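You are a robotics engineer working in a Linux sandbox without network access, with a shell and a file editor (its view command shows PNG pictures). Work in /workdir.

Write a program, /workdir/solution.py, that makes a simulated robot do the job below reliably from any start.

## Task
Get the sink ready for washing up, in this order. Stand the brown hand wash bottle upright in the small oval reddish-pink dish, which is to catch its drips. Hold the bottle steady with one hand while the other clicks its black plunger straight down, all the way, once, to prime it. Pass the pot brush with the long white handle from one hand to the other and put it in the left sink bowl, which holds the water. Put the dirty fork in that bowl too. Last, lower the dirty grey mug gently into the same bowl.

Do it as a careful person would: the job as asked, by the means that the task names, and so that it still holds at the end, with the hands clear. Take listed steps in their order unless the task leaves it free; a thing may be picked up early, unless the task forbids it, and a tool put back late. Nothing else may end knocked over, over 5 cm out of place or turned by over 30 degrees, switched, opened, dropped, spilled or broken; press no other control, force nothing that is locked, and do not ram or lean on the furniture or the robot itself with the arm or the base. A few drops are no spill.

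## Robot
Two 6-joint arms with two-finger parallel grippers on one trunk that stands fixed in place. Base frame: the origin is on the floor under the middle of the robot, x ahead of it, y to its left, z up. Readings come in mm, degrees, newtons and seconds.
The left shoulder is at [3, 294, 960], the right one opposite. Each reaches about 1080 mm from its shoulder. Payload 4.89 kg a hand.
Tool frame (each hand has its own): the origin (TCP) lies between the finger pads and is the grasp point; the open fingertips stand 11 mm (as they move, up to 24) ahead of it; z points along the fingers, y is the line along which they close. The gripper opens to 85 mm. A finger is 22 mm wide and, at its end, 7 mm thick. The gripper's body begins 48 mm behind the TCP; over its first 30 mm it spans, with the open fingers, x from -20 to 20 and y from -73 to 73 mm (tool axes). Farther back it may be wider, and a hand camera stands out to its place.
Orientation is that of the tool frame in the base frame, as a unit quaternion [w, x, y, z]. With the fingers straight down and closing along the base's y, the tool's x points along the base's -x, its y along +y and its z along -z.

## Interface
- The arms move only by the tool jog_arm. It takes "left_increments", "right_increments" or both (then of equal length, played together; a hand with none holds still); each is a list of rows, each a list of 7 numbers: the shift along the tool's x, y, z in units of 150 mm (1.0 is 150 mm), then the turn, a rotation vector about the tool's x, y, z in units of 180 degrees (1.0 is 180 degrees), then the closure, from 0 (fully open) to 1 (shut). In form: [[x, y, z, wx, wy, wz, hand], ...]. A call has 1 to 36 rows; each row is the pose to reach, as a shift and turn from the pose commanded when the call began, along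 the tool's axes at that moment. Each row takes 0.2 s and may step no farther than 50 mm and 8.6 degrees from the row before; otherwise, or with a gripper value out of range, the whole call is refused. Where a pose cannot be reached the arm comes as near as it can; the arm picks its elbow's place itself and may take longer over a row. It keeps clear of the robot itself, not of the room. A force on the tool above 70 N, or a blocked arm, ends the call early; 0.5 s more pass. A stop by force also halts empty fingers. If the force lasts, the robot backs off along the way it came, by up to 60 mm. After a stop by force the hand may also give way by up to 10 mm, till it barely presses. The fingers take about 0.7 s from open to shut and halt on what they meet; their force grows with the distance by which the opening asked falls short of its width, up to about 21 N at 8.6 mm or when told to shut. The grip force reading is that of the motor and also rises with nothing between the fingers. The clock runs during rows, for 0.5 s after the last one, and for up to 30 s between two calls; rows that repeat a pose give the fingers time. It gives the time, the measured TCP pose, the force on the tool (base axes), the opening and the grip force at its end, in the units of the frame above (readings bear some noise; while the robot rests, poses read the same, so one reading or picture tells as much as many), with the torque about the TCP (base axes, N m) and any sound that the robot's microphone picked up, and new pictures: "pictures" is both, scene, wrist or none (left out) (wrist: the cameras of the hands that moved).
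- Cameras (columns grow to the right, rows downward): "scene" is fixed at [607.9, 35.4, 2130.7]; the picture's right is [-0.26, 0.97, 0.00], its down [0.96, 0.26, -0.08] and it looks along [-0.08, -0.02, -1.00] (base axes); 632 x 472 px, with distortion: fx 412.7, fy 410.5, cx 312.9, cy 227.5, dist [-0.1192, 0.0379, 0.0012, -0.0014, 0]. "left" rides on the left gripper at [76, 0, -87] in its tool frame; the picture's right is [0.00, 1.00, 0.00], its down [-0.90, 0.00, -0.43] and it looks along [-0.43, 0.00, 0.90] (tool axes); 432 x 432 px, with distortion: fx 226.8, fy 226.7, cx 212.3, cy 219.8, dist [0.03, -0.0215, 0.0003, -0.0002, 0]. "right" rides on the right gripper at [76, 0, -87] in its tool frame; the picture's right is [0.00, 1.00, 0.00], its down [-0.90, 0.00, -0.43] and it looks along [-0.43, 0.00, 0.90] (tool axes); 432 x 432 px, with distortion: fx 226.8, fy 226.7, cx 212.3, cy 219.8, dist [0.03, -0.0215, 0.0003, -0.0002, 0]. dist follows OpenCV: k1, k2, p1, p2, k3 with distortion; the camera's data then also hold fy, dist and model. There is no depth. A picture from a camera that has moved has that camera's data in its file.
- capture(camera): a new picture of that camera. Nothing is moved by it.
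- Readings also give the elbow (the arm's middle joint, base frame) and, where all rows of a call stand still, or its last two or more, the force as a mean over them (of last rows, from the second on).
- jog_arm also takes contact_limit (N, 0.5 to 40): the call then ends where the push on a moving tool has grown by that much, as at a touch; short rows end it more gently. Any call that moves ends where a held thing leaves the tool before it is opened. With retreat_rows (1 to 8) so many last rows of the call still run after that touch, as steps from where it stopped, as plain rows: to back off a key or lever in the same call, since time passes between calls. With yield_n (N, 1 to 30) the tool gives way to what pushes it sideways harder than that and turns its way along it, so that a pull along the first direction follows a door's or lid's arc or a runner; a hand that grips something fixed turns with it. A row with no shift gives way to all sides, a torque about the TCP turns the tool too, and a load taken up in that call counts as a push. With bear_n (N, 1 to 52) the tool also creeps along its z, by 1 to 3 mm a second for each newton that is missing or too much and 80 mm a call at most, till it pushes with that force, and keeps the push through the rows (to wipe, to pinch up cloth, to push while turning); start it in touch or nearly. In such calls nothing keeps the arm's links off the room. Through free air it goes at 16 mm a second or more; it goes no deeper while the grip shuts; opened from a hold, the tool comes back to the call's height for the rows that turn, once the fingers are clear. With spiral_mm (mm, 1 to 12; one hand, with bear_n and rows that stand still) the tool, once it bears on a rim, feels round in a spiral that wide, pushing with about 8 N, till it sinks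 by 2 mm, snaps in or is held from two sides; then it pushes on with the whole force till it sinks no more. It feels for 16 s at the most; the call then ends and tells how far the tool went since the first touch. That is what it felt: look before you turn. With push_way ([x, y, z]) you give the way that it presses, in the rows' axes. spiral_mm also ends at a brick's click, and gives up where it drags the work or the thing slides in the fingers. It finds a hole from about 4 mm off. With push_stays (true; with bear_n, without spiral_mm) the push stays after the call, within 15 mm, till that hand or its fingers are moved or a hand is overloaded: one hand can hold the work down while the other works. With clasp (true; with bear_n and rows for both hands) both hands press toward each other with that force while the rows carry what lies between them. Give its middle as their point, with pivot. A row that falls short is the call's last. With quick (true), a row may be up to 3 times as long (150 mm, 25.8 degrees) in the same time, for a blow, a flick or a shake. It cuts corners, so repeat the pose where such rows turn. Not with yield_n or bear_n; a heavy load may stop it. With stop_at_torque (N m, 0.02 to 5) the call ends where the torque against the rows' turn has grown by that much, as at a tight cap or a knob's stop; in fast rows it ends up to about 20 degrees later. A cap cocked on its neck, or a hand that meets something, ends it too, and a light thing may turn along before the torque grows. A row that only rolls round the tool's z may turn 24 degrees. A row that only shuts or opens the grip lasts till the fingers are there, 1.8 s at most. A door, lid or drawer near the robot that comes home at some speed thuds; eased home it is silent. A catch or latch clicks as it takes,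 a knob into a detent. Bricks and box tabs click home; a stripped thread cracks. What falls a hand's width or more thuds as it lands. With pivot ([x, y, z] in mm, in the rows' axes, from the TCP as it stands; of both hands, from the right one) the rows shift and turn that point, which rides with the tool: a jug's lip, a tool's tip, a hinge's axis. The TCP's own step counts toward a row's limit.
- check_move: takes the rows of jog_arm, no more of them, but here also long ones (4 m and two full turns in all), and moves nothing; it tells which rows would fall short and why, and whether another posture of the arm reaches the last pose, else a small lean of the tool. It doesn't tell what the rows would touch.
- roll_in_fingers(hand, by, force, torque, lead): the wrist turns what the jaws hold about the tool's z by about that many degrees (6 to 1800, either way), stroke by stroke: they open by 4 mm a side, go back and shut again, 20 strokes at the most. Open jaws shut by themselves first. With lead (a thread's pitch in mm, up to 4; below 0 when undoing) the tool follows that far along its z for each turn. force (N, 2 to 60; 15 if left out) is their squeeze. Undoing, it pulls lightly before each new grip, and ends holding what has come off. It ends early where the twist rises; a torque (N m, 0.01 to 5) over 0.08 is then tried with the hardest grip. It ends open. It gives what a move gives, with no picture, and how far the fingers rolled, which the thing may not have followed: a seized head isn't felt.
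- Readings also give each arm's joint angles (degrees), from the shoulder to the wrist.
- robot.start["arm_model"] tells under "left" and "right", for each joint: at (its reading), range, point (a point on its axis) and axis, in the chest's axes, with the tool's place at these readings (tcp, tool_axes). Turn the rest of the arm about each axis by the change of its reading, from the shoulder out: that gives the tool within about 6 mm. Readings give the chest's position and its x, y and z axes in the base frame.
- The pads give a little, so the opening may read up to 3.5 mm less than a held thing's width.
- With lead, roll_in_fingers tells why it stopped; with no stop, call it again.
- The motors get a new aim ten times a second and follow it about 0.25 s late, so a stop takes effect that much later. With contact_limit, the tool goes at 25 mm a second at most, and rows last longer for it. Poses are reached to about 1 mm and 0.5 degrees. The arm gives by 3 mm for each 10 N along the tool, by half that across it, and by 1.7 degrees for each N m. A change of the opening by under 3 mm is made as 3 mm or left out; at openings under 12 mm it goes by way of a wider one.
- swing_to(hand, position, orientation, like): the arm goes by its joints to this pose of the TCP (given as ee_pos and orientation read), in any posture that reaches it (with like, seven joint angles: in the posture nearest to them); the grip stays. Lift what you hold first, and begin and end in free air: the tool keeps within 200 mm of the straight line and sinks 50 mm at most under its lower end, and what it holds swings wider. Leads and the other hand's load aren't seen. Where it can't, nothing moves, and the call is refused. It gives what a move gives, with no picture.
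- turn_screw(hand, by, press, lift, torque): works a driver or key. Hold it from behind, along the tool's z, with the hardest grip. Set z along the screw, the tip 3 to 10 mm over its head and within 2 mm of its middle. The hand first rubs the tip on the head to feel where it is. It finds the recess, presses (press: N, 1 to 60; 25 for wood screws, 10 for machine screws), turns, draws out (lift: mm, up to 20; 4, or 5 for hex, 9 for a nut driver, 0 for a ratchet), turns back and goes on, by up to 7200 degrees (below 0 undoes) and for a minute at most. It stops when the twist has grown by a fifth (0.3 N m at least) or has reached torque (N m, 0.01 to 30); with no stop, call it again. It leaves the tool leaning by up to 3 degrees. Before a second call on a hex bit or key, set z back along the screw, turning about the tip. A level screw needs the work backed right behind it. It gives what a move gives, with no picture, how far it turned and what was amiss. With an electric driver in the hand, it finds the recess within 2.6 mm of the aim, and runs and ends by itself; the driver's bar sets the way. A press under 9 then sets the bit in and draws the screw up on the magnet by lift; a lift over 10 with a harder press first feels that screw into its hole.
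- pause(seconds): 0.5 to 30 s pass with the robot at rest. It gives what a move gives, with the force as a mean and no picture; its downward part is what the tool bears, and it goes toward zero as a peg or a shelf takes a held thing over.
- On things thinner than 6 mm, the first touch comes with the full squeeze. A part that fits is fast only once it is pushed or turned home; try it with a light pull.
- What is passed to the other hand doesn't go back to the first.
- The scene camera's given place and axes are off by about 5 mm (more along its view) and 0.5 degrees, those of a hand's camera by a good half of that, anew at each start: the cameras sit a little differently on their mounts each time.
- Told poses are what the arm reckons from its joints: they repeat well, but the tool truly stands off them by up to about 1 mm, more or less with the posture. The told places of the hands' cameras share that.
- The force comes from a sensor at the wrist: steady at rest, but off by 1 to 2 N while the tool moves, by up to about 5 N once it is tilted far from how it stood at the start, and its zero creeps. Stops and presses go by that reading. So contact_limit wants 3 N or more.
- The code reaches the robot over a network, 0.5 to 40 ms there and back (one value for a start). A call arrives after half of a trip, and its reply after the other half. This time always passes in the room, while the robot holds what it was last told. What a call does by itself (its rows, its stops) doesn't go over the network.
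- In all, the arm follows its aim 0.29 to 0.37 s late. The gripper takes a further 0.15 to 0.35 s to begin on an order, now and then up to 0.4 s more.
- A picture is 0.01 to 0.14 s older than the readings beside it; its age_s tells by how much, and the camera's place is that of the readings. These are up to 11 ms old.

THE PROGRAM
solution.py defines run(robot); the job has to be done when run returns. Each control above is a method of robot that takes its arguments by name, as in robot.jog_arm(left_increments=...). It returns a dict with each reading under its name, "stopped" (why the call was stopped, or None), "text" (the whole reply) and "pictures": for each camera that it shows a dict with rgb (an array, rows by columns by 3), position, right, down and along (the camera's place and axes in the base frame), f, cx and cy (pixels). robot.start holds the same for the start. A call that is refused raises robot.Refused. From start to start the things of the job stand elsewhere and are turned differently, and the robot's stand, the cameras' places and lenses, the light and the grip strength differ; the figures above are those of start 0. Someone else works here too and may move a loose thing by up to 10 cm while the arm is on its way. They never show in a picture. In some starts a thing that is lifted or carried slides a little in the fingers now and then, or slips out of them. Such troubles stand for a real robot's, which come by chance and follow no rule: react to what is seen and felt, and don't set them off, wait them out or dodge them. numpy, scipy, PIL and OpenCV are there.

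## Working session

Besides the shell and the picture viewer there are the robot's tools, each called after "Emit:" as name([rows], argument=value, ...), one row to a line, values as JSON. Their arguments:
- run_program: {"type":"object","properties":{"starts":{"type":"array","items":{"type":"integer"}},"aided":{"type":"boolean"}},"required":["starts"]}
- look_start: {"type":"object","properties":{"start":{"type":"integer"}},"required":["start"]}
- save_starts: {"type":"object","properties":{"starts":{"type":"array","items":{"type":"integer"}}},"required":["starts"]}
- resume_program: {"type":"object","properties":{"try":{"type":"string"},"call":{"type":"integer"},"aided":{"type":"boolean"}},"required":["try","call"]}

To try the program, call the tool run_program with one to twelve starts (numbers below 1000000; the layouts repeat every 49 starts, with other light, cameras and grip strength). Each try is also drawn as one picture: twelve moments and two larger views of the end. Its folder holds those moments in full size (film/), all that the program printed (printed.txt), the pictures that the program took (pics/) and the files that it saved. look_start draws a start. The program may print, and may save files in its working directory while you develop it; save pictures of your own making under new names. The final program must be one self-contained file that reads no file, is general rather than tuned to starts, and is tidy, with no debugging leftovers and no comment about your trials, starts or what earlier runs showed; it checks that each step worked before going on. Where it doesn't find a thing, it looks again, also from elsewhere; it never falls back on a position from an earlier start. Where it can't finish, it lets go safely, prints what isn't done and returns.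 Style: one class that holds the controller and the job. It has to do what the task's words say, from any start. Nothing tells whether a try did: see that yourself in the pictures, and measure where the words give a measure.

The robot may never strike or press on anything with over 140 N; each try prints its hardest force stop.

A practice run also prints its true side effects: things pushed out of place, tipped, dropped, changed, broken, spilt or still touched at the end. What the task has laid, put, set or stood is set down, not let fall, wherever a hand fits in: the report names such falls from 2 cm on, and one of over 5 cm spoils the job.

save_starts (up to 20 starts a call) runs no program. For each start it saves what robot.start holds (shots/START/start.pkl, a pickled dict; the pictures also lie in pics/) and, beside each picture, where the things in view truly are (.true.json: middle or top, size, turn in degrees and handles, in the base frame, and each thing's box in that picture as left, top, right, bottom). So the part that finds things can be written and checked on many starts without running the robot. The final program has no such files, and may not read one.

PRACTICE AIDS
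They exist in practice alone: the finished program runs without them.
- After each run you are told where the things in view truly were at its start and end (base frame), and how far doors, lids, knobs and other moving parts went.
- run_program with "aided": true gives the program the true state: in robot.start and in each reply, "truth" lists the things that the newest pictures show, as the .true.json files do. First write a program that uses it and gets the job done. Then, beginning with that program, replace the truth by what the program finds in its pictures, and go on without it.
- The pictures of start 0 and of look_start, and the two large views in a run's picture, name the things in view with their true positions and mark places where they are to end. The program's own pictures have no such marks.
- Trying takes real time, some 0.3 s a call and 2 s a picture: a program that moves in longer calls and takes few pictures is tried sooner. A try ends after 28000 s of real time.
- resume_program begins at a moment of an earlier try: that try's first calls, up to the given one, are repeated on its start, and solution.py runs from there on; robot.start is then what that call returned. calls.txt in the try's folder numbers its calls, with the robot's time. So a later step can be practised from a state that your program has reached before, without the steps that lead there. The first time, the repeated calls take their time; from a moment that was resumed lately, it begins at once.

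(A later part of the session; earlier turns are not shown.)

Emit:
run_program(starts=[83,84,85,86,87,88,89,90,91,92,93,94], aided=false)

```text
start 83: the program ran to its end; ended at 371 s after 138 calls; force stops 0; side effects: none; picture: runs/015_start83/film.png
truly, at the start (base frame, mm): hand wash bottle middle [891.0, 137.0, 1007.0], turned 13.0 degrees; trinket dish middle [392.0, 266.0, 919.0], turned -33.0 degrees; black hand wash pump middle [892.0, 134.0, 1122.0], slid to -0.0 (shut 0.0, open 12.0); pot brush middle [639.0, -522.0, 770.0], turned 12.0 degrees; left sink bowl top [638.0, -45.0, 751.0], turned -90.0 degrees; dirty fork middle [362.0, -230.0, 921.0], turned -102.0 degrees; dirty mug middle [460.0, 695.0, 957.0], turned 99.0 degrees; cutlery holder middle [714.0, 255.0, 995.0], turned -90.0 degrees; baking pan middle [822.0, 345.0, 1120.0], turned -90.0 degrees; dish rack middle [705.0, 376.0, 1012.0], turned -90.0 degrees
truly, at the end (base frame, mm): hand wash bottle middle [390.0, 271.0, 1007.0], turned 6.0 degrees; trinket dish middle [392.0, 266.0, 919.0], turned -33.0 degrees; black hand wash pump middle [390.0, 269.0, 1122.0], slid to -0.0 (shut 0.0, open 12.0); pot brush middle [630.0, 6.0, 804.0], turned 33.0 degrees; left sink bowl top [638.0, -45.0, 751.0], turned -90.0 degrees; dirty mug middle [587.0, -126.0, 798.0], turned 16.0 degrees; vinegar jug cap middle [526.0, -869.0, 1219.0], turned -89.0 degrees; big plastic cup middle [376.0, -878.0, 1052.0], turned -45.0 degrees; big plastic cup middle [376.0, -878.0, 1032.0], turned -113.0 degrees; big plastic cup middle [376.0, -878.0, 1012.0], turned -90.0 degrees; cleaning vinegar jug middle [522.0, -891.0, 1067.0], turned -89.0 degrees
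truly, parts that move: black hand wash pump slides from 0 (shut) to 12 (open) mm: -0 at the start, -0 to 12 on the way, -0 at the end; utensil drawer slides from 0 (shut) to 400 (open) mm: 0 at the start, 0 to 0 on the way, 0 at the end; grey hand soap pump slides from 0 (shut) to 12 (open) mm: -0 at the start, -0 to -0 on the way, -0 at the end; tap spout turns from 0 (shut) to -75 (open) degrees: 0 at the start, 0 to 0 on the way, 0 at the end; pull-down spray head slides from 0 (shut) to 60 (open) mm: -0 at the start, -0 to -0 on the way, -0 at the end; tap lever turns from 0 (shut) to 40 (open) degrees: 0 at the start, 0 to 0 on the way, 0 at the end; soap dispenser pump slides from 0 (shut) to 14 (open) mm: -0 at the start, -0 to -0 on the way, -0 at the end; tap heat collar turns from 0 (shut) to 60 (open) degrees: 0 at the start, 0 to 0 on the way, 0 at the end
calls 138 t 370.9 real 799 cpu 65

start 84: the program ran to its end; ended at 421 s after 149 calls; force stops 0; side effects: none; picture: runs/015_start84/film.png
truly, at the start (base frame, mm): hand wash bottle middle [908.0, 139.0, 1007.0], turned -168.0 degrees; trinket dish middle [349.0, 215.0, 919.0], turned -78.0 degrees; black hand wash pump middle [908.0, 141.0, 1122.0], slid to -0.0 (shut 0.0, open 12.0); pot brush middle [639.0, -522.0, 770.0], turned 12.0 degrees; left sink bowl top [638.0, -45.0, 751.0], turned -90.0 degrees; dirty fork middle [350.0, -300.0, 921.0], turned -90.0 degrees; dirty mug middle [415.0, 473.0, 957.0], turned -97.0 degrees
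truly, at the end (base frame, mm): hand wash bottle middle [350.0, 210.0, 1007.0], turned -50.0 degrees; trinket dish middle [349.0, 215.0, 919.0], turned -78.0 degrees; black hand wash pump middle [348.0, 209.0, 1122.0], slid to -0.0 (shut 0.0, open 12.0); pot brush middle [651.0, 7.0, 804.0], turned 49.0 degrees; left sink bowl top [638.0, -45.0, 751.0], turned -90.0 degrees; dirty mug middle [589.0, -130.0, 798.0], turned -6.0 degrees; vinegar jug cap middle [526.0, -869.0, 1219.0], turned -89.0 degrees; big plastic cup middle [376.0, -878.0, 1052.0], turned -45.0 degrees; big plastic cup middle [376.0, -878.0, 1032.0], turned -113.0 degrees; big plastic cup middle [376.0, -878.0, 1012.0], turned -90.0 degrees; cleaning vinegar jug middle [522.0, -891.0, 1067.0], turned -89.0 degrees
truly, parts that move: black hand wash pump slides from 0 (shut) to 12 (open) mm: -0 at the start, -0 to 12 on the way, -0 at the end; utensil drawer slides from 0 (shut) to 400 (open) mm: 0 at the start, 0 to 0 on the way, 0 at the end; grey hand soap pump slides from 0 (shut) to 12 (open) mm: -0 at the start, -0 to -0 on the way, -0 at the end; pull-down spray head slides from 0 (shut) to 60 (open) mm: -0 at the start, -0 to -0 on the way, -0 at the end; tap spout turns from 0 (shut) to -75 (open) degrees: 0 at the start, 0 to 0 on the way, 0 at the end; soap dispenser pump slides from 0 (shut) to 14 (open) mm: -0 at the start, -0 to -0 on the way, -0 at the end; tap lever turns from 0 (shut) to 40 (open) degrees: 0 at the start, 0 to 0 on the way, 0 at the end; tap heat collar turns from 0 (shut) to 60 (open) degrees: 0 at the start, 0 to 0 on the way, 0 at the end
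SUM !!! NOT OK 72 right 1 0 stopped in row 4 (right hand): the held thing left the tool; the commanded pose is now the measured one
SUM lost brush call 72 w 0.0 at [   3.9 -486.7  777.1] yaw 12 tilt 0
SUM #143 spot brush left NO match 0.4 1.0s K[  27.2  130.1 -179.1]
calls 149 t 420.7 real 1028 cpu 95

start 85: the program ran to its end; ended at 391 s after 145 calls; force stops 0; side effects: pot brush was let fall 2 cm into its place; picture: runs/015_start85/film.png
truly, at the start (base frame, mm): hand wash bottle middle [918.0, -120.0, 1007.0], turned -54.0 degrees; trinket dish middle [395.0, 5.0, 919.0], turned 134.0 degrees; black hand wash pump middle [916.0, -121.0, 1122.0], slid to -0.0 (shut 0.0, open 12.0); pot brush middle [639.0, -772.0, 770.0], turned 12.0 degrees; left sink bowl top [638.0, -295.0, 751.0], turned -90.0 degrees; dirty fork middle [366.0, -446.0, 921.0], turned 93.0 degrees; dirty mug middle [551.0, 396.0, 957.0], turned 2.0 degrees
truly, at the end (base frame, mm): hand wash bottle middle [395.0, 8.0, 1007.0], turned -58.0 degrees; trinket dish middle [395.0, 5.0, 919.0], turned 134.0 degrees; black hand wash pump middle [393.0, 7.0, 1122.0], slid to -0.0 (shut 0.0, open 12.0); pot brush middle [662.0, -179.0, 804.0], turned -23.0 degrees; left sink bowl top [638.0, -295.0, 751.0], turned -90.0 degrees; dirty mug middle [555.0, -267.0, 797.0], turned -120.0 degrees; pull-down spray head middle [680.0, -653.0, 1108.0], slid to -0.0 (shut 0.0, open 60.0)
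truly, parts that move: black hand wash pump slides from 0 (shut) to 12 (open) mm: -0 at the start, -0 to 12 on the way, -0 at the end; pull-down spray head slides from 0 (shut) to 60 (open) mm: -0 at the start, -0 to -0 on the way, -0 at the end; utensil drawer slides from 0 (shut) to 400 (open) mm: 0 at the start, 0 to 0 on the way, 0 at the end; grey hand soap pump slides from 0 (shut) to 12 (open) mm: -0 at the start, -0 to -0 on the way, -0 at the end; tap spout turns from 0 (shut) to -75 (open) degrees: 0 at the start, 0 to 0 on the way, 0 at the end; soap dispenser pump slides from 0 (shut) to 14 (open) mm: -0 at the start, -0 to -0 on the way, -0 at the end; tap lever turns from 0 (shut) to 40 (open) degrees: 0 at the start, 0 to 0 on the way, 0 at the end; tap heat collar turns from 0 (shut) to 60 (open) degrees: 0 at the start, 0 to 0 on the way, 0 at the end
SUM #90 spot brush left NO match 4.8 1.0s K[ 24.3 107.1 -25. ]
SUM   lowered False [ 3.4 -4.1 10.2]
SUM again   berth mug left K[-88.  44. 750.] yaw -120 tilt 0 cost 18.5 sep 49 armgap 5 q[ 43.  60.  44. 103.  90. -62.]
calls 145 t 390.9 real 853 cpu 62

start 86: the program ran to its end; ended at 386 s after 139 calls; force stops 0; side effects: none; picture: runs/015_start86/film.png
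truly, at the start (base frame, mm): hand wash bottle middle [932.0, 136.0, 1007.0], turned -68.0 degrees; trinket dish middle [420.0, 345.0, 919.0], turned -154.0 degrees; black hand wash pump middle [930.0, 135.0, 1122.0], slid to -0.0 (shut 0.0, open 12.0); pot brush middle [689.0, -522.0, 770.0], turned 12.0 degrees; left sink bowl top [688.0, -45.0, 751.0], turned -90.0 degrees; dirty fork middle [423.0, -116.0, 921.0], turned -85.0 degrees; dirty mug middle [432.0, 512.0, 957.0], turned 27.0 degrees
truly, at the end (base frame, mm): hand wash bottle middle [418.0, 348.0, 1007.0], turned -11.0 degrees; trinket dish middle [420.0, 345.0, 919.0], turned -154.0 degrees; black hand wash pump middle [417.0, 346.0, 1122.0], slid to -0.0 (shut 0.0, open 12.0); pot brush middle [699.0, 25.0, 804.0], turned 34.0 degrees; left sink bowl top [688.0, -45.0, 751.0], turned -90.0 degrees; dirty mug middle [636.0, -141.0, 798.0], turned -26.0 degrees; big plastic cup middle [426.0, -878.0, 1052.0], turned -45.0 degrees; big plastic cup middle [426.0, -878.0, 1032.0], turned -113.0 degrees; big plastic cup middle [426.0, -878.0, 1012.0], turned -90.0 degrees; cleaning vinegar jug middle [572.0, -891.0, 1067.0], turned -89.0 degrees
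truly, parts that move: black hand wash pump slides from 0 (shut) to 12 (open) mm: -0 at the start, -0 to 12 on the way, -0 at the end; utensil drawer slides from 0 (shut) to 400 (open) mm: 0 at the start, 0 to 0 on the way, 0 at the end; grey hand soap pump slides from 0 (shut) to 12 (open) mm: -0 at the start, -0 to -0 on the way, -0 at the end; pull-down spray head slides from 0 (shut) to 60 (open) mm: -0 at the start, -0 to -0 on the way, -0 at the end; tap spout turns from 0 (shut) to -75 (open) degrees: 0 at the start, 0 to 0 on the way, 0 at the end; soap dispenser pump slides from 0 (shut) to 14 (open) mm: -0 at the start, -0 to -0 on the way, -0 at the end; tap lever turns from 0 (shut) to 40 (open) degrees: 0 at the start, 0 to 0 on the way, 0 at the end; tap heat collar turns from 0 (shut) to 60 (open) degrees: 0 at the start, 0 to 0 on the way, 0 at the end
calls 139 t 385.8 real 789 cpu 62

start 87: the program ran to its end; ended at 372 s after 138 calls; force stops 0; side effects: pot brush was let fall 2 cm into its place; picture: runs/015_start87/film.png
truly, at the start (base frame, mm): hand wash bottle middle [958.0, 26.0, 1007.0], turned 163.0 degrees; trinket dish middle [402.0, 177.0, 919.0], turned -73.0 degrees; black hand wash pump middle [959.0, 28.0, 1122.0], slid to -0.0 (shut 0.0, open 12.0); pot brush middle [689.0, -622.0, 770.0], turned 12.0 degrees; left sink bowl top [688.0, -145.0, 751.0], turned -90.0 degrees; dirty fork middle [400.0, -400.0, 921.0], turned -90.0 degrees; dirty mug middle [398.0, 538.0, 957.0], turned 90.0 degrees
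truly, at the end (base frame, mm): hand wash bottle middle [400.0, 178.0, 1007.0], turned -86.0 degrees; trinket dish middle [402.0, 177.0, 919.0], turned -73.0 degrees; black hand wash pump middle [397.0, 177.0, 1122.0], slid to -0.0 (shut 0.0, open 12.0); pot brush middle [689.0, -55.0, 804.0], turned -22.0 degrees; dirty mug middle [589.0, -223.0, 798.0], turned -31.0 degrees; big plastic cup middle [426.0, -978.0, 1052.0], turned -45.0 degrees; big plastic cup middle [426.0, -978.0, 1032.0], turned -113.0 degrees; big plastic cup middle [426.0, -978.0, 1012.0], turned -90.0 degrees
truly, parts that move: black hand wash pump slides from 0 (shut) to 12 (open) mm: -0 at the start, -0 to 12 on the way, -0 at the end; utensil drawer slides from 0 (shut) to 400 (open) mm: 0 at the start, 0 to 0 on the way, 0 at the end; grey hand soap pump slides from 0 (shut) to 12 (open) mm: -0 at the start, -0 to -0 on the way, -0 at the end; pull-down spray head slides from 0 (shut) to 60 (open) mm: -0 at the start, -0 to -0 on the way, -0 at the end; tap spout turns from 0 (shut) to -75 (open) degrees: 0 at the start, 0 to 0 on the way, 0 at the end; tap lever turns from 0 (shut) to 40 (open) degrees: 0 at the start, 0 to 0 on the way, 0 at the end; tap heat collar turns from 0 (shut) to 60 (open) degrees: 0 at the start, 0 to 0 on the way, 0 at the end; soap dispenser pump slides from 0 (shut) to 14 (open) mm: -0 at the start, -0 to -0 on the way, -0 at the end
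calls 138 t 372.1 real 766 cpu 63

start 88: the program ran to its end; ended at 355 s after 137 calls; force stops 0; side effects: none; picture: runs/015_start88/film.png
truly, at the start (base frame, mm): hand wash bottle middle [911.0, 102.0, 1007.0], turned 98.0 degrees; trinket dish middle [405.0, 227.0, 919.0], turned 174.0 degrees; black hand wash pump middle [914.0, 102.0, 1122.0], slid to -0.0 (shut 0.0, open 12.0); pot brush middle [689.0, -572.0, 770.0], turned 12.0 degrees; left sink bowl top [688.0, -95.0, 751.0], turned -90.0 degrees; dirty fork middle [401.0, -370.0, 921.0], turned -68.0 degrees; dirty mug middle [456.0, 377.0, 957.0], turned -63.0 degrees
truly, at the end (base frame, mm): hand wash bottle middle [407.0, 229.0, 1007.0], turned 134.0 degrees; trinket dish middle [405.0, 227.0, 919.0], turned 174.0 degrees; black hand wash pump middle [409.0, 231.0, 1122.0], slid to -0.0 (shut 0.0, open 12.0); pot brush middle [705.0, -50.0, 804.0], turned 47.0 degrees; left sink bowl top [688.0, -95.0, 751.0], turned -90.0 degrees; dirty mug middle [637.0, -191.0, 798.0], turned -18.0 degrees; vinegar jug cap middle [576.0, -919.0, 1219.0], turned -89.0 degrees; big plastic cup middle [426.0, -928.0, 1052.0], turned -45.0 degrees; big plastic cup middle [426.0, -928.0, 1032.0], turned -113.0 degrees; big plastic cup middle [426.0, -928.0, 1012.0], turned -90.0 degrees; cleaning vinegar jug middle [572.0, -941.0, 1067.0], turned -89.0 degrees
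truly, parts that move: black hand wash pump slides from 0 (shut) to 12 (open) mm: -0 at the start, -0 to 12 on the way, -0 at the end; utensil drawer slides from 0 (shut) to 400 (open) mm: 0 at the start, 0 to 0 on the way, 0 at the end; grey hand soap pump slides from 0 (shut) to 12 (open) mm: -0 at the start, -0 to -0 on the way, -0 at the end; pull-down spray head slides from 0 (shut) to 60 (open) mm: -0 at the start, -0 to -0 on the way, -0 at the end; tap spout turns from 0 (shut) to -75 (open) degrees: 0 at the start, 0 to 0 on the way, 0 at the end; soap dispenser pump slides from 0 (shut) to 14 (open) mm: -0 at the start, -0 to -0 on the way, -0 at the end; tap lever turns from 0 (shut) to 40 (open) degrees: 0 at the start, 0 to 0 on the way, 0 at the end; tap heat collar turns from 0 (shut) to 60 (open) degrees: 0 at the start, 0 to 0 on the way, 0 at the end
SUM #131 spot brush left NO match 1.4 0.9s K[19.8 45.6 46.6]
calls 137 t 354.8 real 739 cpu 59

start 89: the program ran to its end; ended at 371 s after 138 calls; force stops 0; side effects: none; picture: runs/015_start89/film.png
truly, at the start (base frame, mm): hand wash bottle middle [941.0, 88.0, 1007.0], turned -63.0 degrees; trinket dish middle [408.0, 289.0, 919.0], turned 159.0 degrees; black hand wash pump middle [939.0, 87.0, 1122.0], slid to -0.0 (shut 0.0, open 12.0); pot brush middle [689.0, -572.0, 770.0], turned 12.0 degrees; left sink bowl top [688.0, -95.0, 751.0], turned -90.0 degrees; dirty fork middle [390.0, -331.0, 921.0], turned 76.0 degrees; dirty mug middle [495.0, 623.0, 957.0], turned 75.0 degrees
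truly, at the end (base frame, mm): hand wash bottle middle [406.0, 296.0, 1007.0], turned -28.0 degrees; trinket dish middle [408.0, 289.0, 919.0], turned 159.0 degrees; black hand wash pump middle [405.0, 294.0, 1122.0], slid to -0.0 (shut 0.0, open 12.0); pot brush middle [705.0, -28.0, 804.0], turned 33.0 degrees; left sink bowl top [688.0, -95.0, 751.0], turned -90.0 degrees; dirty mug middle [634.0, -194.0, 798.0], turned -29.0 degrees; big plastic cup middle [426.0, -928.0, 1052.0], turned -45.0 degrees; big plastic cup middle [426.0, -928.0, 1032.0], turned -113.0 degrees; big plastic cup middle [426.0, -928.0, 1012.0], turned -90.0 degrees; cleaning vinegar jug middle [572.0, -941.0, 1067.0], turned -89.0 degrees
truly, parts that move: black hand wash pump slides from 0 (shut) to 12 (open) mm: -0 at the start, -0 to 12 on the way, -0 at the end; utensil drawer slides from 0 (shut) to 400 (open) mm: 0 at the start, 0 to 0 on the way, 0 at the end; grey hand soap pump slides from 0 (shut) to 12 (open) mm: -0 at the start, -0 to -0 on the way, -0 at the end; tap spout turns from 0 (shut) to -75 (open) degrees: 0 at the start, 0 to 0 on the way, 0 at the end; pull-down spray head slides from 0 (shut) to 60 (open) mm: -0 at the start, -0 to -0 on the way, -0 at the end; soap dispenser pump slides from 0 (shut) to 14 (open) mm: -0 at the start, -0 to -0 on the way, -0 at the end; tap lever turns from 0 (shut) to 40 (open) degrees: 0 at the start, 0 to 0 on the way, 0 at the end; tap heat collar turns from 0 (shut) to 60 (open) degrees: 0 at the start, 0 to 0 on the way, 0 at the end
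calls 138 t 371.4 real 785 cpu 61

start 90: the program ran to its end; ended at 379 s after 139 calls; force stops 0; side effects: none; picture: runs/015_start90/film.png
truly, at the start (base frame, mm): hand wash bottle middle [910.0, 53.0, 1007.0], turned -57.0 degrees; trinket dish middle [379.0, 322.0, 919.0], turned -177.0 degrees; black hand wash pump middle [908.0, 51.0, 1122.0], slid to -0.0 (shut 0.0, open 12.0); pot brush middle [639.0, -622.0, 770.0], turned 12.0 degrees; left sink bowl top [638.0, -145.0, 751.0], turned -90.0 degrees; dirty fork middle [368.0, -540.0, 921.0], turned -83.0 degrees; dirty mug middle [369.0, 460.0, 957.0], turned -127.0 degrees
truly, at the end (base frame, mm): hand wash bottle middle [382.0, 324.0, 1007.0], turned -6.0 degrees; trinket dish middle [379.0, 322.0, 919.0], turned -177.0 degrees; black hand wash pump middle [382.0, 321.0, 1122.0], slid to -0.0 (shut 0.0, open 12.0); pot brush middle [652.0, -100.0, 804.0], turned 48.0 degrees; left sink bowl top [638.0, -145.0, 751.0], turned -90.0 degrees; dirty mug middle [627.0, -224.0, 798.0], turned 46.0 degrees; vinegar jug cap middle [526.0, -969.0, 1219.0], turned -89.0 degrees; pull-down spray head middle [680.0, -503.0, 1108.0], slid to -0.0 (shut 0.0, open 60.0); big plastic cup middle [376.0, -978.0, 1052.0], turned -45.0 degrees; big plastic cup middle [376.0, -978.0, 1032.0], turned -113.0 degrees; big plastic cup middle [376.0, -978.0, 1012.0], turned -90.0 degrees
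truly, parts that move: black hand wash pump slides from 0 (shut) to 12 (open) mm: -0 at the start, -0 to 12 on the way, -0 at the end; pull-down spray head slides from 0 (shut) to 60 (open) mm: -0 at the start, -0 to -0 on the way, -0 at the end; utensil drawer slides from 0 (shut) to 400 (open) mm: 0 at the start, 0 to 0 on the way, 0 at the end; grey hand soap pump slides from 0 (shut) to 12 (open) mm: -0 at the start, -0 to -0 on the way, -0 at the end; tap spout turns from 0 (shut) to -75 (open) degrees: 0 at the start, 0 to 0 on the way, 0 at the end; tap lever turns from 0 (shut) to 40 (open) degrees: 0 at the start, 0 to 0 on the way, 0 at the end; tap heat collar turns from 0 (shut) to 60 (open) degrees: 0 at the start, 0 to 0 on the way, 0 at the end; soap dispenser pump slides from 0 (shut) to 14 (open) mm: -0 at the start, -0 to -0 on the way, -0 at the end
calls 139 t 378.9 real 782 cpu 62

start 91: the program ran to its end; ended at 389 s after 138 calls; force stops 0; side effects: none; picture: runs/015_start91/film.png
truly, at the start (base frame, mm): hand wash bottle middle [959.0, 151.0, 1007.0], turned 43.0 degrees; trinket dish middle [420.0, 357.0, 919.0], turned 105.0 degrees; black hand wash pump middle [961.0, 149.0, 1122.0], slid to -0.0 (shut 0.0, open 12.0); pot brush middle [689.0, -522.0, 770.0], turned 12.0 degrees; left sink bowl top [688.0, -45.0, 751.0], turned -90.0 degrees; dirty fork middle [388.0, -295.0, 921.0], turned -86.0 degrees; dirty mug middle [492.0, 684.0, 957.0], turned 178.0 degrees
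truly, at the end (base frame, mm): hand wash bottle middle [422.0, 355.0, 1007.0], turned 92.0 degrees; trinket dish middle [420.0, 357.0, 919.0], turned 105.0 degrees; black hand wash pump middle [424.0, 355.0, 1122.0], slid to -0.0 (shut 0.0, open 12.0); pot brush middle [705.0, 29.0, 804.0], turned 34.0 degrees; dirty mug middle [615.0, -114.0, 798.0], turned 122.0 degrees; vinegar jug cap middle [576.0, -869.0, 1219.0], turned -89.0 degrees; big plastic cup middle [426.0, -878.0, 1052.0], turned -45.0 degrees; big plastic cup middle [426.0, -878.0, 1032.0], turned -113.0 degrees; big plastic cup middle [426.0, -878.0, 1012.0], turned -90.0 degrees; cleaning vinegar jug middle [572.0, -891.0, 1067.0], turned -89.0 degrees
truly, parts that move: black hand wash pump slides from 0 (shut) to 12 (open) mm: -0 at the start, -0 to 12 on the way, -0 at the end; utensil drawer slides from 0 (shut) to 400 (open) mm: 0 at the start, 0 to 0 on the way, 0 at the end; grey hand soap pump slides from 0 (shut) to 12 (open) mm: -0 at the start, -0 to -0 on the way, -0 at the end; pull-down spray head slides from 0 (shut) to 60 (open) mm: -0 at the start, -0 to -0 on the way, -0 at the end; tap spout turns from 0 (shut) to -75 (open) degrees: 0 at the start, 0 to 0 on the way, 0 at the end; soap dispenser pump slides from 0 (shut) to 14 (open) mm: -0 at the start, -0 to -0 on the way, -0 at the end; tap lever turns from 0 (shut) to 40 (open) degrees: 0 at the start, 0 to 0 on the way, 0 at the end; tap heat collar turns from 0 (shut) to 60 (open) degrees: 0 at the start, 0 to 0 on the way, 0 at the end
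calls 138 t 389.0 real 788 cpu 63

start 92: the program ran to its end; ended at 383 s after 146 calls; force stops 0; side effects: none; picture: runs/015_start92/film.png
truly, at the start (base frame, mm): hand wash bottle middle [856.0, 51.0, 1007.0], turned -97.0 degrees; trinket dish middle [365.0, 237.0, 919.0], turned 129.0 degrees; black hand wash pump middle [854.0, 51.0, 1122.0], slid to -0.0 (shut 0.0, open 12.0); pot brush middle [639.0, -622.0, 770.0], turned 12.0 degrees; left sink bowl top [638.0, -145.0, 751.0], turned -90.0 degrees; dirty fork middle [324.0, -332.0, 921.0], turned 83.0 degrees; dirty mug middle [360.0, 439.0, 957.0], turned 147.0 degrees
truly, at the end (base frame, mm): hand wash bottle middle [364.0, 240.0, 1007.0], turned -71.0 degrees; trinket dish middle [365.0, 237.0, 919.0], turned 129.0 degrees; black hand wash pump middle [362.0, 239.0, 1122.0], slid to -0.0 (shut 0.0, open 12.0); pot brush middle [648.0, -98.0, 804.0], turned 48.0 degrees; left sink bowl top [638.0, -145.0, 751.0], turned -90.0 degrees; dirty mug middle [538.0, -223.0, 798.0], turned -28.0 degrees; pull-down spray head middle [680.0, -503.0, 1108.0], slid to -0.0 (shut 0.0, open 60.0); big plastic cup middle [376.0, -978.0, 1052.0], turned -45.0 degrees; big plastic cup middle [376.0, -978.0, 1032.0], turned -113.0 degrees; big plastic cup middle [376.0, -978.0, 1012.0], turned -90.0 degrees
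truly, parts that move: black hand wash pump slides from 0 (shut) to 12 (open) mm: -0 at the start, -0 to 12 on the way, -0 at the end; pull-down spray head slides from 0 (shut) to 60 (open) mm: -0 at the start, -0 to -0 on the way, -0 at the end; utensil drawer slides from 0 (shut) to 400 (open) mm: 0 at the start, 0 to 0 on the way, 0 at the end; grey hand soap pump slides from 0 (shut) to 12 (open) mm: -0 at the start, -0 to -0 on the way, -0 at the end; tap spout turns from 0 (shut) to -75 (open) degrees: 0 at the start, 0 to 0 on the way, 0 at the end; tap lever turns from 0 (shut) to 40 (open) degrees: 0 at the start, 0 to 0 on the way, 0 at the end; tap heat collar turns from 0 (shut) to 60 (open) degrees: 0 at the start, 0 to 0 on the way, 0 at the end; soap dispenser pump slides from 0 (shut) to 14 (open) mm: -0 at the start, -0 to -0 on the way, -0 at the end
SUM #98 spot fork right ok match 15.6 1.3s K[-289.5 -208.6   80.6] moved 31.0 3
calls 146 t 383.2 real 864 cpu 63

start 93: the program ran to its end; ended at 752 s after 209 calls; force stops 0; side effects: used fork was dropped, not set down; dirty fork was let fall 17 cm into its place; picture: runs/015_start93/film.png
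truly, at the start (base frame, mm): hand wash bottle middle [919.0, 101.0, 1007.0], turned 109.0 degrees; trinket dish middle [423.0, 188.0, 919.0], turned 1.0 degrees; black hand wash pump middle [921.0, 102.0, 1122.0], slid to -0.0 (shut 0.0, open 12.0); pot brush middle [689.0, -572.0, 770.0], turned 12.0 degrees; left sink bowl top [688.0, -95.0, 751.0], turned -90.0 degrees; dirty fork middle [408.0, -278.0, 921.0], turned 96.0 degrees; dirty mug middle [577.0, 588.0, 957.0], turned -81.0 degrees
truly, at the end (base frame, mm): hand wash bottle middle [424.0, 182.0, 1007.0], turned -156.0 degrees; trinket dish middle [423.0, 188.0, 919.0], turned 1.0 degrees; black hand wash pump middle [423.0, 184.0, 1122.0], slid to -0.0 (shut 0.0, open 12.0); pot brush middle [678.0, -46.0, 802.0], turned 49.0 degrees; left sink bowl top [688.0, -95.0, 751.0], turned -90.0 degrees; dirty mug middle [577.0, 588.0, 957.0], turned -81.0 degrees; vinegar jug cap middle [576.0, -919.0, 1219.0], turned -89.0 degrees; big plastic cup middle [426.0, -928.0, 1052.0], turned -45.0 degrees; big plastic cup middle [426.0, -928.0, 1032.0], turned -113.0 degrees; big plastic cup middle [426.0, -928.0, 1012.0], turned -90.0 degrees; cleaning vinegar jug middle [572.0, -941.0, 1067.0], turned -89.0 degrees
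truly, parts that move: black hand wash pump slides from 0 (shut) to 12 (open) mm: -0 at the start, -0 to 12 on the way, -0 at the end; utensil drawer slides from 0 (shut) to 400 (open) mm: 0 at the start, 0 to 0 on the way, 0 at the end; grey hand soap pump slides from 0 (shut) to 12 (open) mm: -0 at the start, -0 to -0 on the way, -0 at the end; pull-down spray head slides from 0 (shut) to 60 (open) mm: -0 at the start, -0 to -0 on the way, -0 at the end; tap spout turns from 0 (shut) to -75 (open) degrees: 0 at the start, 0 to 0 on the way, 0 at the end; soap dispenser pump slides from 0 (shut) to 14 (open) mm: -0 at the start, -0 to -0 on the way, -0 at the end; tap lever turns from 0 (shut) to 40 (open) degrees: 0 at the start, 0 to 0 on the way, 0 at the end; tap heat collar turns from 0 (shut) to 60 (open) degrees: 0 at the start, 0 to 0 on the way, 0 at the end
 957.1] yaw 145 tilt 0
SUM #104 spot fork right ok match 6.4 2.3s K[-193.3 -165.3  132. ] moved 56.9 13
SUM !!! NOT OK 115 right 78 1 stopped in row 14 (right hand): the held thing left the tool; the commanded pose is now the measured one
SUM lost fork call 115 w 0.0 at [ 40.4 -48.5 856.9] yaw 75 tilt 1
SUM #117 spot fork right NO match 0.6 2.1s K[-13.9 -62.1  91. ]
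SUM #120 spot fork left NO match 1.5 2.4s K[-12.6 -63.9  90.4]
SUM #123 spot fork right NO match -4.7 2.3s K[ 46.  162.8 175.6]
SUM #126 spot fork left NO match 1.4 2.3s K[-150.1  261.6 -157. ]
SUM #129 spot fork right NO match 3.4 2.5s K[-11.6 -61.4  94.5]
SUM #132 spot fork left NO match 3.7 2.9s K[-10.8 -61.7  91.8]
SUM #135 spot fork right NO match 1.6 3.0s K[ 41.5 -55.   73.9]
SUM #138 spot fork left NO match -1.8 3.0s K[149.9 233.3  -2.8]
SUM #141 spot fork right NO match 2.0 3.0s K[ 40.4 -48.6  75.4]
SUM #144 spot fork left NO match 0.4 2.6s K[ 40.2 -62.9 109.3]
SUM #147 spot fork right NO match -2.9 2.6s K[-179.4  -29.9   94.9]
SUM #150 spot fork left NO match -0.1 2.5s K[-119.9  233.6 -177.2]
SUM #153 spot fork right NO match -0.5 2.5s K[ 36.8 -38.9  67.4]
SUM #156 spot fork left NO match 0.8 2.5s K[ 5.6  2.4 69.6]
SUM #159 spot fork right NO match 0.1 2.7s K[ 187.7 -350.5   96.4]
SUM #163 spot fork left NO match -0.0 2.8s K[ 180.2 -366.5  -84.7]
SUM #165 spot fork left NO match 0.7 2.8s K[-161.4  376.2   89. ]
SUM #168 spot fork right NO match -1.3 2.6s K[-162.3  410.6   90. ]
SUM #170 spot fork right NO match -1.2 2.7s K[-328.8 -215.7  -87. ]
SUM #173 spot fork left NO match 2.0 2.9s K[ 40.4 -48.6  75.4]
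SUM #176 spot fork right NO match 2.0 2.7s K[ 40.5 -48.5  75.4]
SUM #179 spot fork left NO match 2.0 2.8s K[ 40.4 -48.5  75.4]
SUM #182 spot fork right NO match 2.0 2.9s K[ 40.4 -48.5  75.4]
SUM #185 spot fork right NO match 2.0 2.8s K[ 40.4 -48.6  75.4]
SUM #188 spot fork left NO match 2.5 3.1s K[-84.4 609.8 174.2]
SUM #191 spot fork left NO match 2.0 2.8s K[ 40.4 -48.5  75.4]
SUM #194 spot fork left NO match 2.0 2.4s K[ 40.4 -48.6  75.4]
SUM #198 spot fork right NO match 2.0 2.7s K[ 40.4 -48.6  75.4]
SUM #202 spot fork left NO match 2.0 2.4s K[ 40.4 -48.5  75.4]
SUM #205 spot fork left NO match 2.0 2.5s K[ 40.4 -48.6  75.4]
SUM #208 spot fork left NO match 2.0 2.7s K[ 40.5 -48.6  75.4]
Stopped: the fork is nowhere to be seen.
Not done: put the fork into the left bowl; lower the mug into the left bowl; see that the bottle still stands in the dish
calls 209 t 751.6 real 1470 cpu 149

start 94: the program ran to its end; ended at 449 s after 171 calls; force stops 0; side effects: none; picture: runs/015_start94/film.png
truly, at the start (base frame, mm): hand wash bottle middle [960.0, 91.0, 1007.0], turned -85.0 degrees; trinket dish middle [410.0, 221.0, 919.0], turned -65.0 degrees; black hand wash pump middle [958.0, 91.0, 1122.0], slid to -0.0 (shut 0.0, open 12.0); pot brush middle [689.0, -572.0, 770.0], turned 12.0 degrees; left sink bowl top [688.0, -95.0, 751.0], turned -90.0 degrees; dirty fork middle [378.0, -362.0, 921.0], turned -81.0 degrees; dirty mug middle [492.0, 650.0, 957.0], turned 88.0 degrees
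truly, at the end (base frame, mm): hand wash bottle middle [405.0, 223.0, 1007.0], turned -81.0 degrees; trinket dish middle [410.0, 221.0, 919.0], turned -65.0 degrees; black hand wash pump middle [402.0, 222.0, 1122.0], slid to -0.0 (shut 0.0, open 12.0); pot brush middle [677.0, -46.0, 804.0], turned 34.0 degrees; left sink bowl top [688.0, -95.0, 751.0], turned -90.0 degrees; dirty mug middle [639.0, -179.0, 798.0], turned 12.0 degrees; vinegar jug cap middle [576.0, -919.0, 1219.0], turned -89.0 degrees; big plastic cup middle [426.0, -928.0, 1052.0], turned -45.0 degrees; big plastic cup middle [426.0, -928.0, 1032.0], turned -113.0 degrees; big plastic cup middle [426.0, -928.0, 1012.0], turned -90.0 degrees; cleaning vinegar jug middle [572.0, -941.0, 1067.0], turned -89.0 degrees
truly, parts that move: black hand wash pump slides from 0 (shut) to 12 (open) mm: -0 at the start, -0 to 12 on the way, -0 at the end; utensil drawer slides from 0 (shut) to 400 (open) mm: 0 at the start, 0 to 0 on the way, 0 at the end; grey hand soap pump slides from 0 (shut) to 12 (open) mm: -0 at the start, -0 to -0 on the way, -0 at the end; pull-down spray head slides from 0 (shut) to 60 (open) mm: -0 at the start, -0 to -0 on the way, -0 at the end; tap spout turns from 0 (shut) to -75 (open) degrees: 0 at the start, 0 to 0 on the way, 0 at the end; soap dispenser pump slides from 0 (shut) to 14 (open) mm: -0 at the start, -0 to -0 on the way, -0 at the end; tap lever turns from 0 (shut) to 40 (open) degrees: 0 at the start, 0 to 0 on the way, 0 at the end; tap heat collar turns from 0 (shut) to 60 (open) degrees: 0 at the start, 0 to 0 on the way, 0 at the end
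SUM !!! NOT OK 74 right 4 0 stopped in row 6 (right hand): the held thing left the tool; the commanded pose is now the measured one
SUM lost brush call 74 w 0.0 at [   2.9 -480.2  824.2] yaw 12 tilt 0
SUM #76 spot brush right ok match 10.1 1.9s K[ -10.3 -472.5   12. ] moved 62.1 0
SUM #110 spot fork right ok match 8.0 1.0s K[-284.5 -297.1  -78.5] moved 40.5 3
SUM !!! NOT OK 122 right 48 0 stopped in row 1 (right hand): the held thing left the tool; the commanded pose is now the measured one
SUM lost fork call 122 w 0.0 at [-284.  -293.1  926.4] yaw -79 tilt 0
SUM #124 spot fork right ok match 17.3 2.5s K[-283.  -292.6  -78.7] moved 16.4 0
calls 171 t 448.5 real 1024 cpu 96
```

```bash
cd /workdir; awk '/#9[0-9] |#10[0-9] |#11[0-7] |lost|NOT OK|berth fork|grip fork/' runs/015_start93/log.txt | cut -c1-250; grep -n -A14 "NOT OK" runs/015_start93/log.txt | grep -v "^[0-9]*-#" | cut -c1-220 | head -50
```

```text
#90 t261.5 R play<travel<<genexpr><look_at n16  p[ 437.3 -324.9 1116.5] F[ 0.6 -0.4 -0.1] M[0.08, 0.09, 0.01] w40.0 g0.1  
#91 spot fork right ok match 13.5 2.6s K[-278.7 -181.7   95.3] moved 0.7 0
   grip fork right gaps 82 2 22 z[   0.   -0. -100.] x[-9.3 99.6 -0. ] q[ -2.2 -12.6 132.8 120.2  90.   82.4] 1.5s
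#92 t267.4 R play<set_fingers<grasp<lift n2  p[ 437.3 -325.  1116.5] F[ 0.5 -0.1 -0.2] M[0.05, 0.06, 0.0] w36.0 g0.0  
#93 t269.7 R play<travel<grasp<lift n8  p[ 411.3 -299.3 1020.7] F[ 0.1 -0.5 -0.1] M[0.1, 0.02, -0.01] w36.0 g0.1  
#94 spot fork right ok match 19.2 1.2s K[-278.9 -181.8   95.6] moved 0.2 0
#95 t274.2 R play<follow<line<feel n13 {'contact_limit': 6} p[ 411.  -299.7  974. ] F[ 0.4 -0.5  0. ] M[0.08, 0.03, -0.01] w36.0 g0.0  
#96 spot fork right ok match 19.0 1.0s K[-279.  -182.    95.6] moved 0.2 0
#97 t278.1 R play<follow<line<feel n11 {'contact_limit': 6} p[ 411.  -300.3  935.5] F[0.6 0.8 0.3] M[-0.1, 0.07, 0.01] w36.0 g0.1  
#98 spot fork right ok match 18.6 1.4s K[-279.1 -182.    95.6] moved 0.2 0
#99 t281.2 R play<set_fingers<grasp<lift n2  p[ 411.  -300.3  935.5] F[0.8 0.9 0.2] M[-0.1, 0.1, 0.0] w9.2 g37.9  
#100 t282.7 R play<follow<line<lift n4  p[ 410.8 -300.6  949.7] F[ 0.6  0.1 -1.9] M[-0.03, 0.07, -0.01] w9.2 g37.9  
#101 t284.6 R play<follow<line<back_off n6  p[ 410.6 -300.5  999.7] F[ 0.4 -0.7 -1. ] M[0.09, 0.06, -0.02] w9.2 g38.1  
   berth fork right K[ 66. -22. 750.] yaw -105 tilt 0 cost 9.8 sep 13 armgap 51 q[ 15.  51.  72. 123.  90. -61.]
#102 t287.4 R play<travel<put_down<move n28  p[ 544.5 -256.8  982.7] F[ 0.4  0.1 -1.2] M[0.0, 0.03, 0.01] w0.0 g29.9 stopped in row 9 (right hand): the held thing left the tool; the commanded pose is now the measured one 
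SUM !!! NOT OK 102 right 313 110 stopped in row 9 (right hand): the held thing left the tool; the commanded pose is now the measured one
SUM lost fork call 102 w 0.0 at [-161.6 -148.3  957.1] yaw 145 tilt 0
#103 t293.0 R play<travel<<genexpr><look_at n24  p[ 623.3 -209.2  934.9] F[1.7 0.1 0.3] M[0.02, 0.22, -0.05] w0.0 g29.3  
SUM #104 spot fork right ok match 6.4 2.3s K[-193.3 -165.3  132. ] moved 56.9 13
   grip fork right gaps 82 2 22 z[  -0.    0. -100.] x[ 67.1 -74.2  -0. ] q[   1.1    2.3  119.   121.3   90.  -131. ] 1.1s
#105 t298.0 R play<set_fingers<grasp<lift n2  p[ 623.3 -209.2  935. ] F[1.6 0.2 0.3] M[0.01, 0.21, -0.05] w36.0 g0.0  
#106 t302.7 R play<travel<grasp<lift n20  p[ 508.5 -278.1 1024.1] F[ 1.4 -0.5 -0.1] M[0.1, 0.2, -0.02] w36.0 g0.1  
#107 spot fork right ok match 8.6 1.2s K[-194.7 -168.5  131.8] moved 3.5 0
#108 t307.2 R play<follow<line<feel n13 {'contact_limit': 6} p[ 508.1 -280.   976.4] F[ 0.7 -0.8  0.1] M[0.13, 0.09, 0.0] w36.0 g0.0  
#109 spot fork right ok match 11.2 1.0s K[-193.9 -169.4  131.3] moved 1.2 1
#110 t311.1 R play<follow<line<feel n11 {'contact_limit': 6} p[ 508.4 -281.7  939.2] F[ 0.9 -0.2  0.1] M[0.05, 0.11, 0.01] w36.0 g0.0  
#111 spot fork right ok match 10.5 1.2s K[-194.4 -168.6  131. ] moved 0.9 0
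#112 t314.0 R play<set_fingers<grasp<lift n2  p[ 508.5 -281.7  939.3] F[ 0.5 -0.3  0.2] M[0.05, 0.05, -0.01] w9.2 g37.7  
#113 t315.5 R play<follow<line<lift n4  p[ 508.3 -281.5  953.3] F[ 0.3 -0.7 -0.8] M[0.1, 0.02, -0.01] w9.2 g37.6  
#114 t317.4 R play<follow<line<back_off n6  p[ 508.2 -281.6 1002.7] F[ 0.7  0.1 -1.4] M[-0.01, 0.09, 0.0] w9.2 g37.4  
   berth fork right K[ 88. -44. 750.] yaw 75 tilt 0 cost 9.6 sep 40 armgap 44 q[ 10.  49.  76. 125.  90. -66.]
#115 t320.9 R play<travel<put_down<move n18  p[ 722.7 -166.3  883.4] F[ 0.3 -0.3  0.3] M[0.03, 0.04, 0.01] w0.0 g30.7 stopped in row 14 (right hand): the held thing left the tool; the commanded pose is now the measured one 
SUM !!! NOT OK 115 right 78 1 stopped in row 14 (right hand): the held thing left the tool; the commanded pose is now the measured one
SUM lost fork call 115 w 0.0 at [ 40.4 -48.5 856.9] yaw 75 tilt 1
#116 t323.0 R play<travel<<genexpr><look_at n7  p[718.8 -91.3 955.4] F[ 0.6 -1.1  0. ] M[0.15, 0.09, -0.03] w0.0 g30.7  
SUM #117 spot fork right NO match 0.6 2.1s K[-13.9 -62.1  91. ]
121:SUM !!! NOT OK 102 right 313 110 stopped in row 9 (right hand): the held thing left the tool; the commanded pose is now the measured one
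122-t: 287.4
123-left_ee_pos: [330.5, 640.6, 1280.5]
124-left_orientation: [-0.002, 0.001, 1.0, -0.001]
125-left_contact_force: [-0.7, 0.2, 0.2]
126-left_moment: [-0.02, -0.09, 0.0]
127-left_width: 40.5
128-left_grip_force: 0.1
129-left_joint angles: [-61.6, -18.5, 0.0, 84.4, 65.8, 90.2, -61.7]
130-left_elbow: [2.0, 298.1, 1362.9]
131-right_ee_pos: [544.5, -256.8, 982.7]
132-right_orientation: [0.0, 0.299, 0.954, -0.004]
133-right_contact_force: [0.4, 0.1, -1.2]
134-right_moment: [0.0, 0.03, 0.01]
135-right_width: 0.0
--
159:SUM !!! NOT OK 115 right 78 1 stopped in row 14 (right hand): the held thing left the tool; the commanded pose is now the measured one
160-t: 320.9
161-left_ee_pos: [330.4, 640.6, 1280.6]
162-left_orientation: [-0.002, 0.001, 1.0, -0.001]
163-left_contact_force: [-0.3, 0.8, 0.0]
164-left_moment: [-0.12, -0.03, 0.0]
165-left_width: 40.5
166-left_grip_force: 0.0
167-left_joint angles: [-61.6, -18.5, 0.0, 84.4, 65.8, 90.2, -61.7]
168-left_elbow: [2.0, 298.1, 1362.9]
169-right_ee_pos: [722.7, -166.3, 883.4]
170-right_orientation: [-0.001, -0.614, 0.79, 0.001]
171-right_contact_force: [0.3, -0.3, 0.3]
172-right_moment: [0.03, 0.04, 0.01]
173-right_width: 0.0
```

```bash
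cd /workdir && for s in 85 87 83 86; do echo == $s; grep -A7 "berth brush" runs/015_start$s/log.txt | cut -c1-220; done; echo; awk '/#11[5-9] |#12[0-4] /' runs/015_start94/log.txt | cut -c1-250
```

```text
== 85
   berth brush left K[ 22.  88. 825.] yaw -15 tilt 36 cost 11.3 sep 198 armgap 22 q[ 42.  56.  46.  95. 100.  18.]
#84 t230.7 L play<travel<put_down<move_brush n19  p[ 597.6 -188.8  920.4] F[ 0.2  0.4 -0.2] M[-0.03, 0.07, 0.01] w16.8 g27.5  
#85 t232.0 L play<follow<line<lower n3  p[ 598.5 -189.5  909.8] F[0.2 0.4 0.2] M[-0.03, 0.04, 0.01] w16.8 g27.5  
#86 t235.2 L play<follow<line<feel n13 {'contact_limit': 4.0} p[ 598.9 -189.6  875.9] F[-0.4 -0.1  0.2] M[0.04, -0.07, 0.0] w16.8 g28.0  
   lowered True [ 0.8 -0.2  0.3]
#87 t236.7 L play<set_fingers<release<put_down n2  p[ 598.8 -189.6  875.9] F[-0.3 -0.2 -0.1] M[0.06, -0.06, 0.01] w40.3 g0.1  
#88 t239.1 L play<follow<line<back_off n9  p[ 594.7 -206.8  959.1] F[ 0.3  0.2 -1.2] M[0.04, 0.03, 0.0] w40.3 g0.0  
#89 t244.2 L play<travel<<genexpr><look_at n22  p[ 629.5 -239.6  998.2] F[-0.2  0.2 -1. ] M[-0.07, -0.04, -0.01] w40.3 g0.1  
== 87
   berth brush left K[ -0.  66. 825.] yaw -15 tilt 36 cost 9.2 sep 252 armgap 31 q[ 34.  44.  68. 107. 101.  10.]
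#84 t235.7 L play<travel<put_down<move_brush n24  p[624.2 -65.1 921.2] F[-0.9  0.3  0. ] M[-0.05, -0.1, -0.02] w16.8 g29.5  
#85 t237.2 L play<follow<line<lower n4  p[624.1 -65.2 910.8] F[-0.3  1.   0. ] M[-0.13, -0.02, -0.03] w16.8 g29.8  
#86 t240.4 L play<follow<line<feel n13 {'contact_limit': 4.0} p[625.1 -65.3 876. ] F[-0.6  0.4 -0.1] M[-0.05, -0.08, -0.02] w16.8 g30.0  
   lowered True [ 0.6 -0.1  0.2]
#87 t241.9 L play<set_fingers<release<put_down n2  p[625.1 -65.3 876. ] F[-0.7  0.6 -0.1] M[-0.09, -0.09, -0.02] w40.5 g0.1  
#88 t244.4 L play<follow<line<back_off n9  p[621.7 -81.9 958.8] F[-0.6  0.8 -0.2] M[-0.09, -0.07, -0.03] w40.5 g0.1  
#89 t249.5 L play<travel<<genexpr><look_at n22  p[677.9 -93.2 997.5] F[-0.3  0.1  0.3] M[-0.01, -0.03, -0.02] w40.5 g0.1  
== 83
   berth brush left K[  0.  44. 796.] yaw 30 tilt 0 cost 3.1 sep 175 armgap 55 q[ 40.  44.  82. 121. 116.  68.]
#84 t235.4 L play<travel<put_down<move_brush n26  p[567.1 -42.3 845.6] F[0.2 0.  0.1] M[-0.02, 0.01, 0.02] w16.6 g28.3  
#85 t236.6 L play<follow<line<lower n3  p[568.1 -43.6 835.7] F[-0.1 -0.1  0.6] M[-0.04, -0.01, 0.02] w16.6 g29.2  
#86 t239.8 L play<follow<line<feel n13 {'contact_limit': 4.0} p[568.7 -42.7 801.4] F[0.2 0.3 0.5] M[-0.06, 0.01, 0.03] w16.6 g29.5  
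   lowered True [0.5 0.2 0.6]
#87 t241.2 L play<set_fingers<release<put_down n2  p[568.7 -42.8 801.4] F[-0.1  0.3  0.7] M[-0.06, -0.05, 0.0] w40.3 g0.0  
#88 t243.6 L play<follow<line<back_off n9  p[551.1 -76.3 877.1] F[ 0.2  0.5 -0.2] M[-0.02, -0.03, 0.01] w40.3 g0.1  
#89 t249.6 L play<travel<<genexpr><look_at n27  p[596.6 -80.2 997.6] F[ 0.2 -0.2  0.2] M[0.02, 0.01, 0.01] w40.3 g0.1  
== 86
   berth brush left K[ 22.  66. 796.] yaw 30 tilt 0 cost 3.1 sep 189 armgap 55 q[ 35.  49.  75. 121. 116.  63.]
#85 t250.0 L play<travel<put_down<move_brush n22  p[643.3 -22.6 845.5] F[ 0.2 -0.6  1.4] M[-0.06, 0.09, 0.03] w16.9 g19.6  
#86 t251.5 L play<follow<line<lower n4  p[643.5 -23.8 835.8] F[ 0.2 -0.7  1.3] M[-0.06, 0.1, 0.02] w16.9 g19.5  
#87 t254.8 L play<follow<line<feel n13 {'contact_limit': 4.0} p[642.8 -23.2 799.5] F[ 0.  -1.   1.5] M[-0.01, 0.05, 0.03] w16.9 g19.9  
   lowered True [-0.3 -0.  -0.7]
#88 t256.5 L play<set_fingers<release<put_down n2  p[642.8 -23.2 799.5] F[ 0.  -0.9  1.5] M[-0.01, 0.04, 0.02] w40.3 g0.0  
#89 t259.0 L play<follow<line<back_off n9  p[625.  -57.  875.9] F[-0.1 -0.7  0.6] M[0.02, 0.01, 0.0] w40.3 g0.0  
#90 t265.2 L play<travel<<genexpr><look_at n27  p[648.8 -81.8 997.6] F[ 0.5 -0.6 -0.3] M[0.06, 0.07, 0.0] w40.3 g0.0  

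#115 spot fork right ok match 21.1 1.0s K[-283.5 -294.2  -78.7] moved 1.6 1
#116 t324.0 R play<follow<line<feel n13 {'contact_limit': 6} p[ 400.6 -369.6  973.8] F[ 0.5  0.2 -0.1] M[-0.03, 0.08, 0.0] w36.3 g0.0  
#117 spot fork right ok match 20.8 1.1s K[-284.  -293.8  -78.7] moved 0.6 0
#118 t327.9 R play<follow<line<feel n11 {'contact_limit': 6} p[ 400.  -368.5  935.7] F[ 0.7 -0.5 -0.5] M[0.07, 0.09, 0.0] w36.3 g0.0  
#119 spot fork right ok match 19.5 1.1s K[-284.2 -293.3  -78.8] moved 0.6 0
#120 t330.5 R play<set_fingers<grasp<lift n2  p[ 400.  -368.6  935.7] F[ 1.2 -0.3 -0.1] M[0.05, 0.17, -0.01] w9.4 g27.6  
#121 t331.9 R play<follow<line<lift n4  p[ 400.1 -368.6  950.3] F[ 0.4 -0.5 -0.5] M[0.08, 0.04, -0.01] w9.4 g0.0  
#122 t332.4 R play<follow<line<back_off n6  p[ 400.2 -368.4  952.1] F[ 0.2 -0.1 -0.9] M[0.02, 0.03, -0.01] w0.0 g20.9 stopped in row 1 (right hand): the held thing left the tool; the commanded pose is now the measured one 
#123 t334.7 R play<travel<<genexpr><look_at n8  p[ 413.5 -337.3 1116. ] F[ 0.3  0.  -0.8] M[-0.04, 0.04, -0.03] w0.0 g21.1  
SUM #124 spot fork right ok match 17.3 2.5s K[-283.  -292.6  -78.7] moved 16.4 0
```

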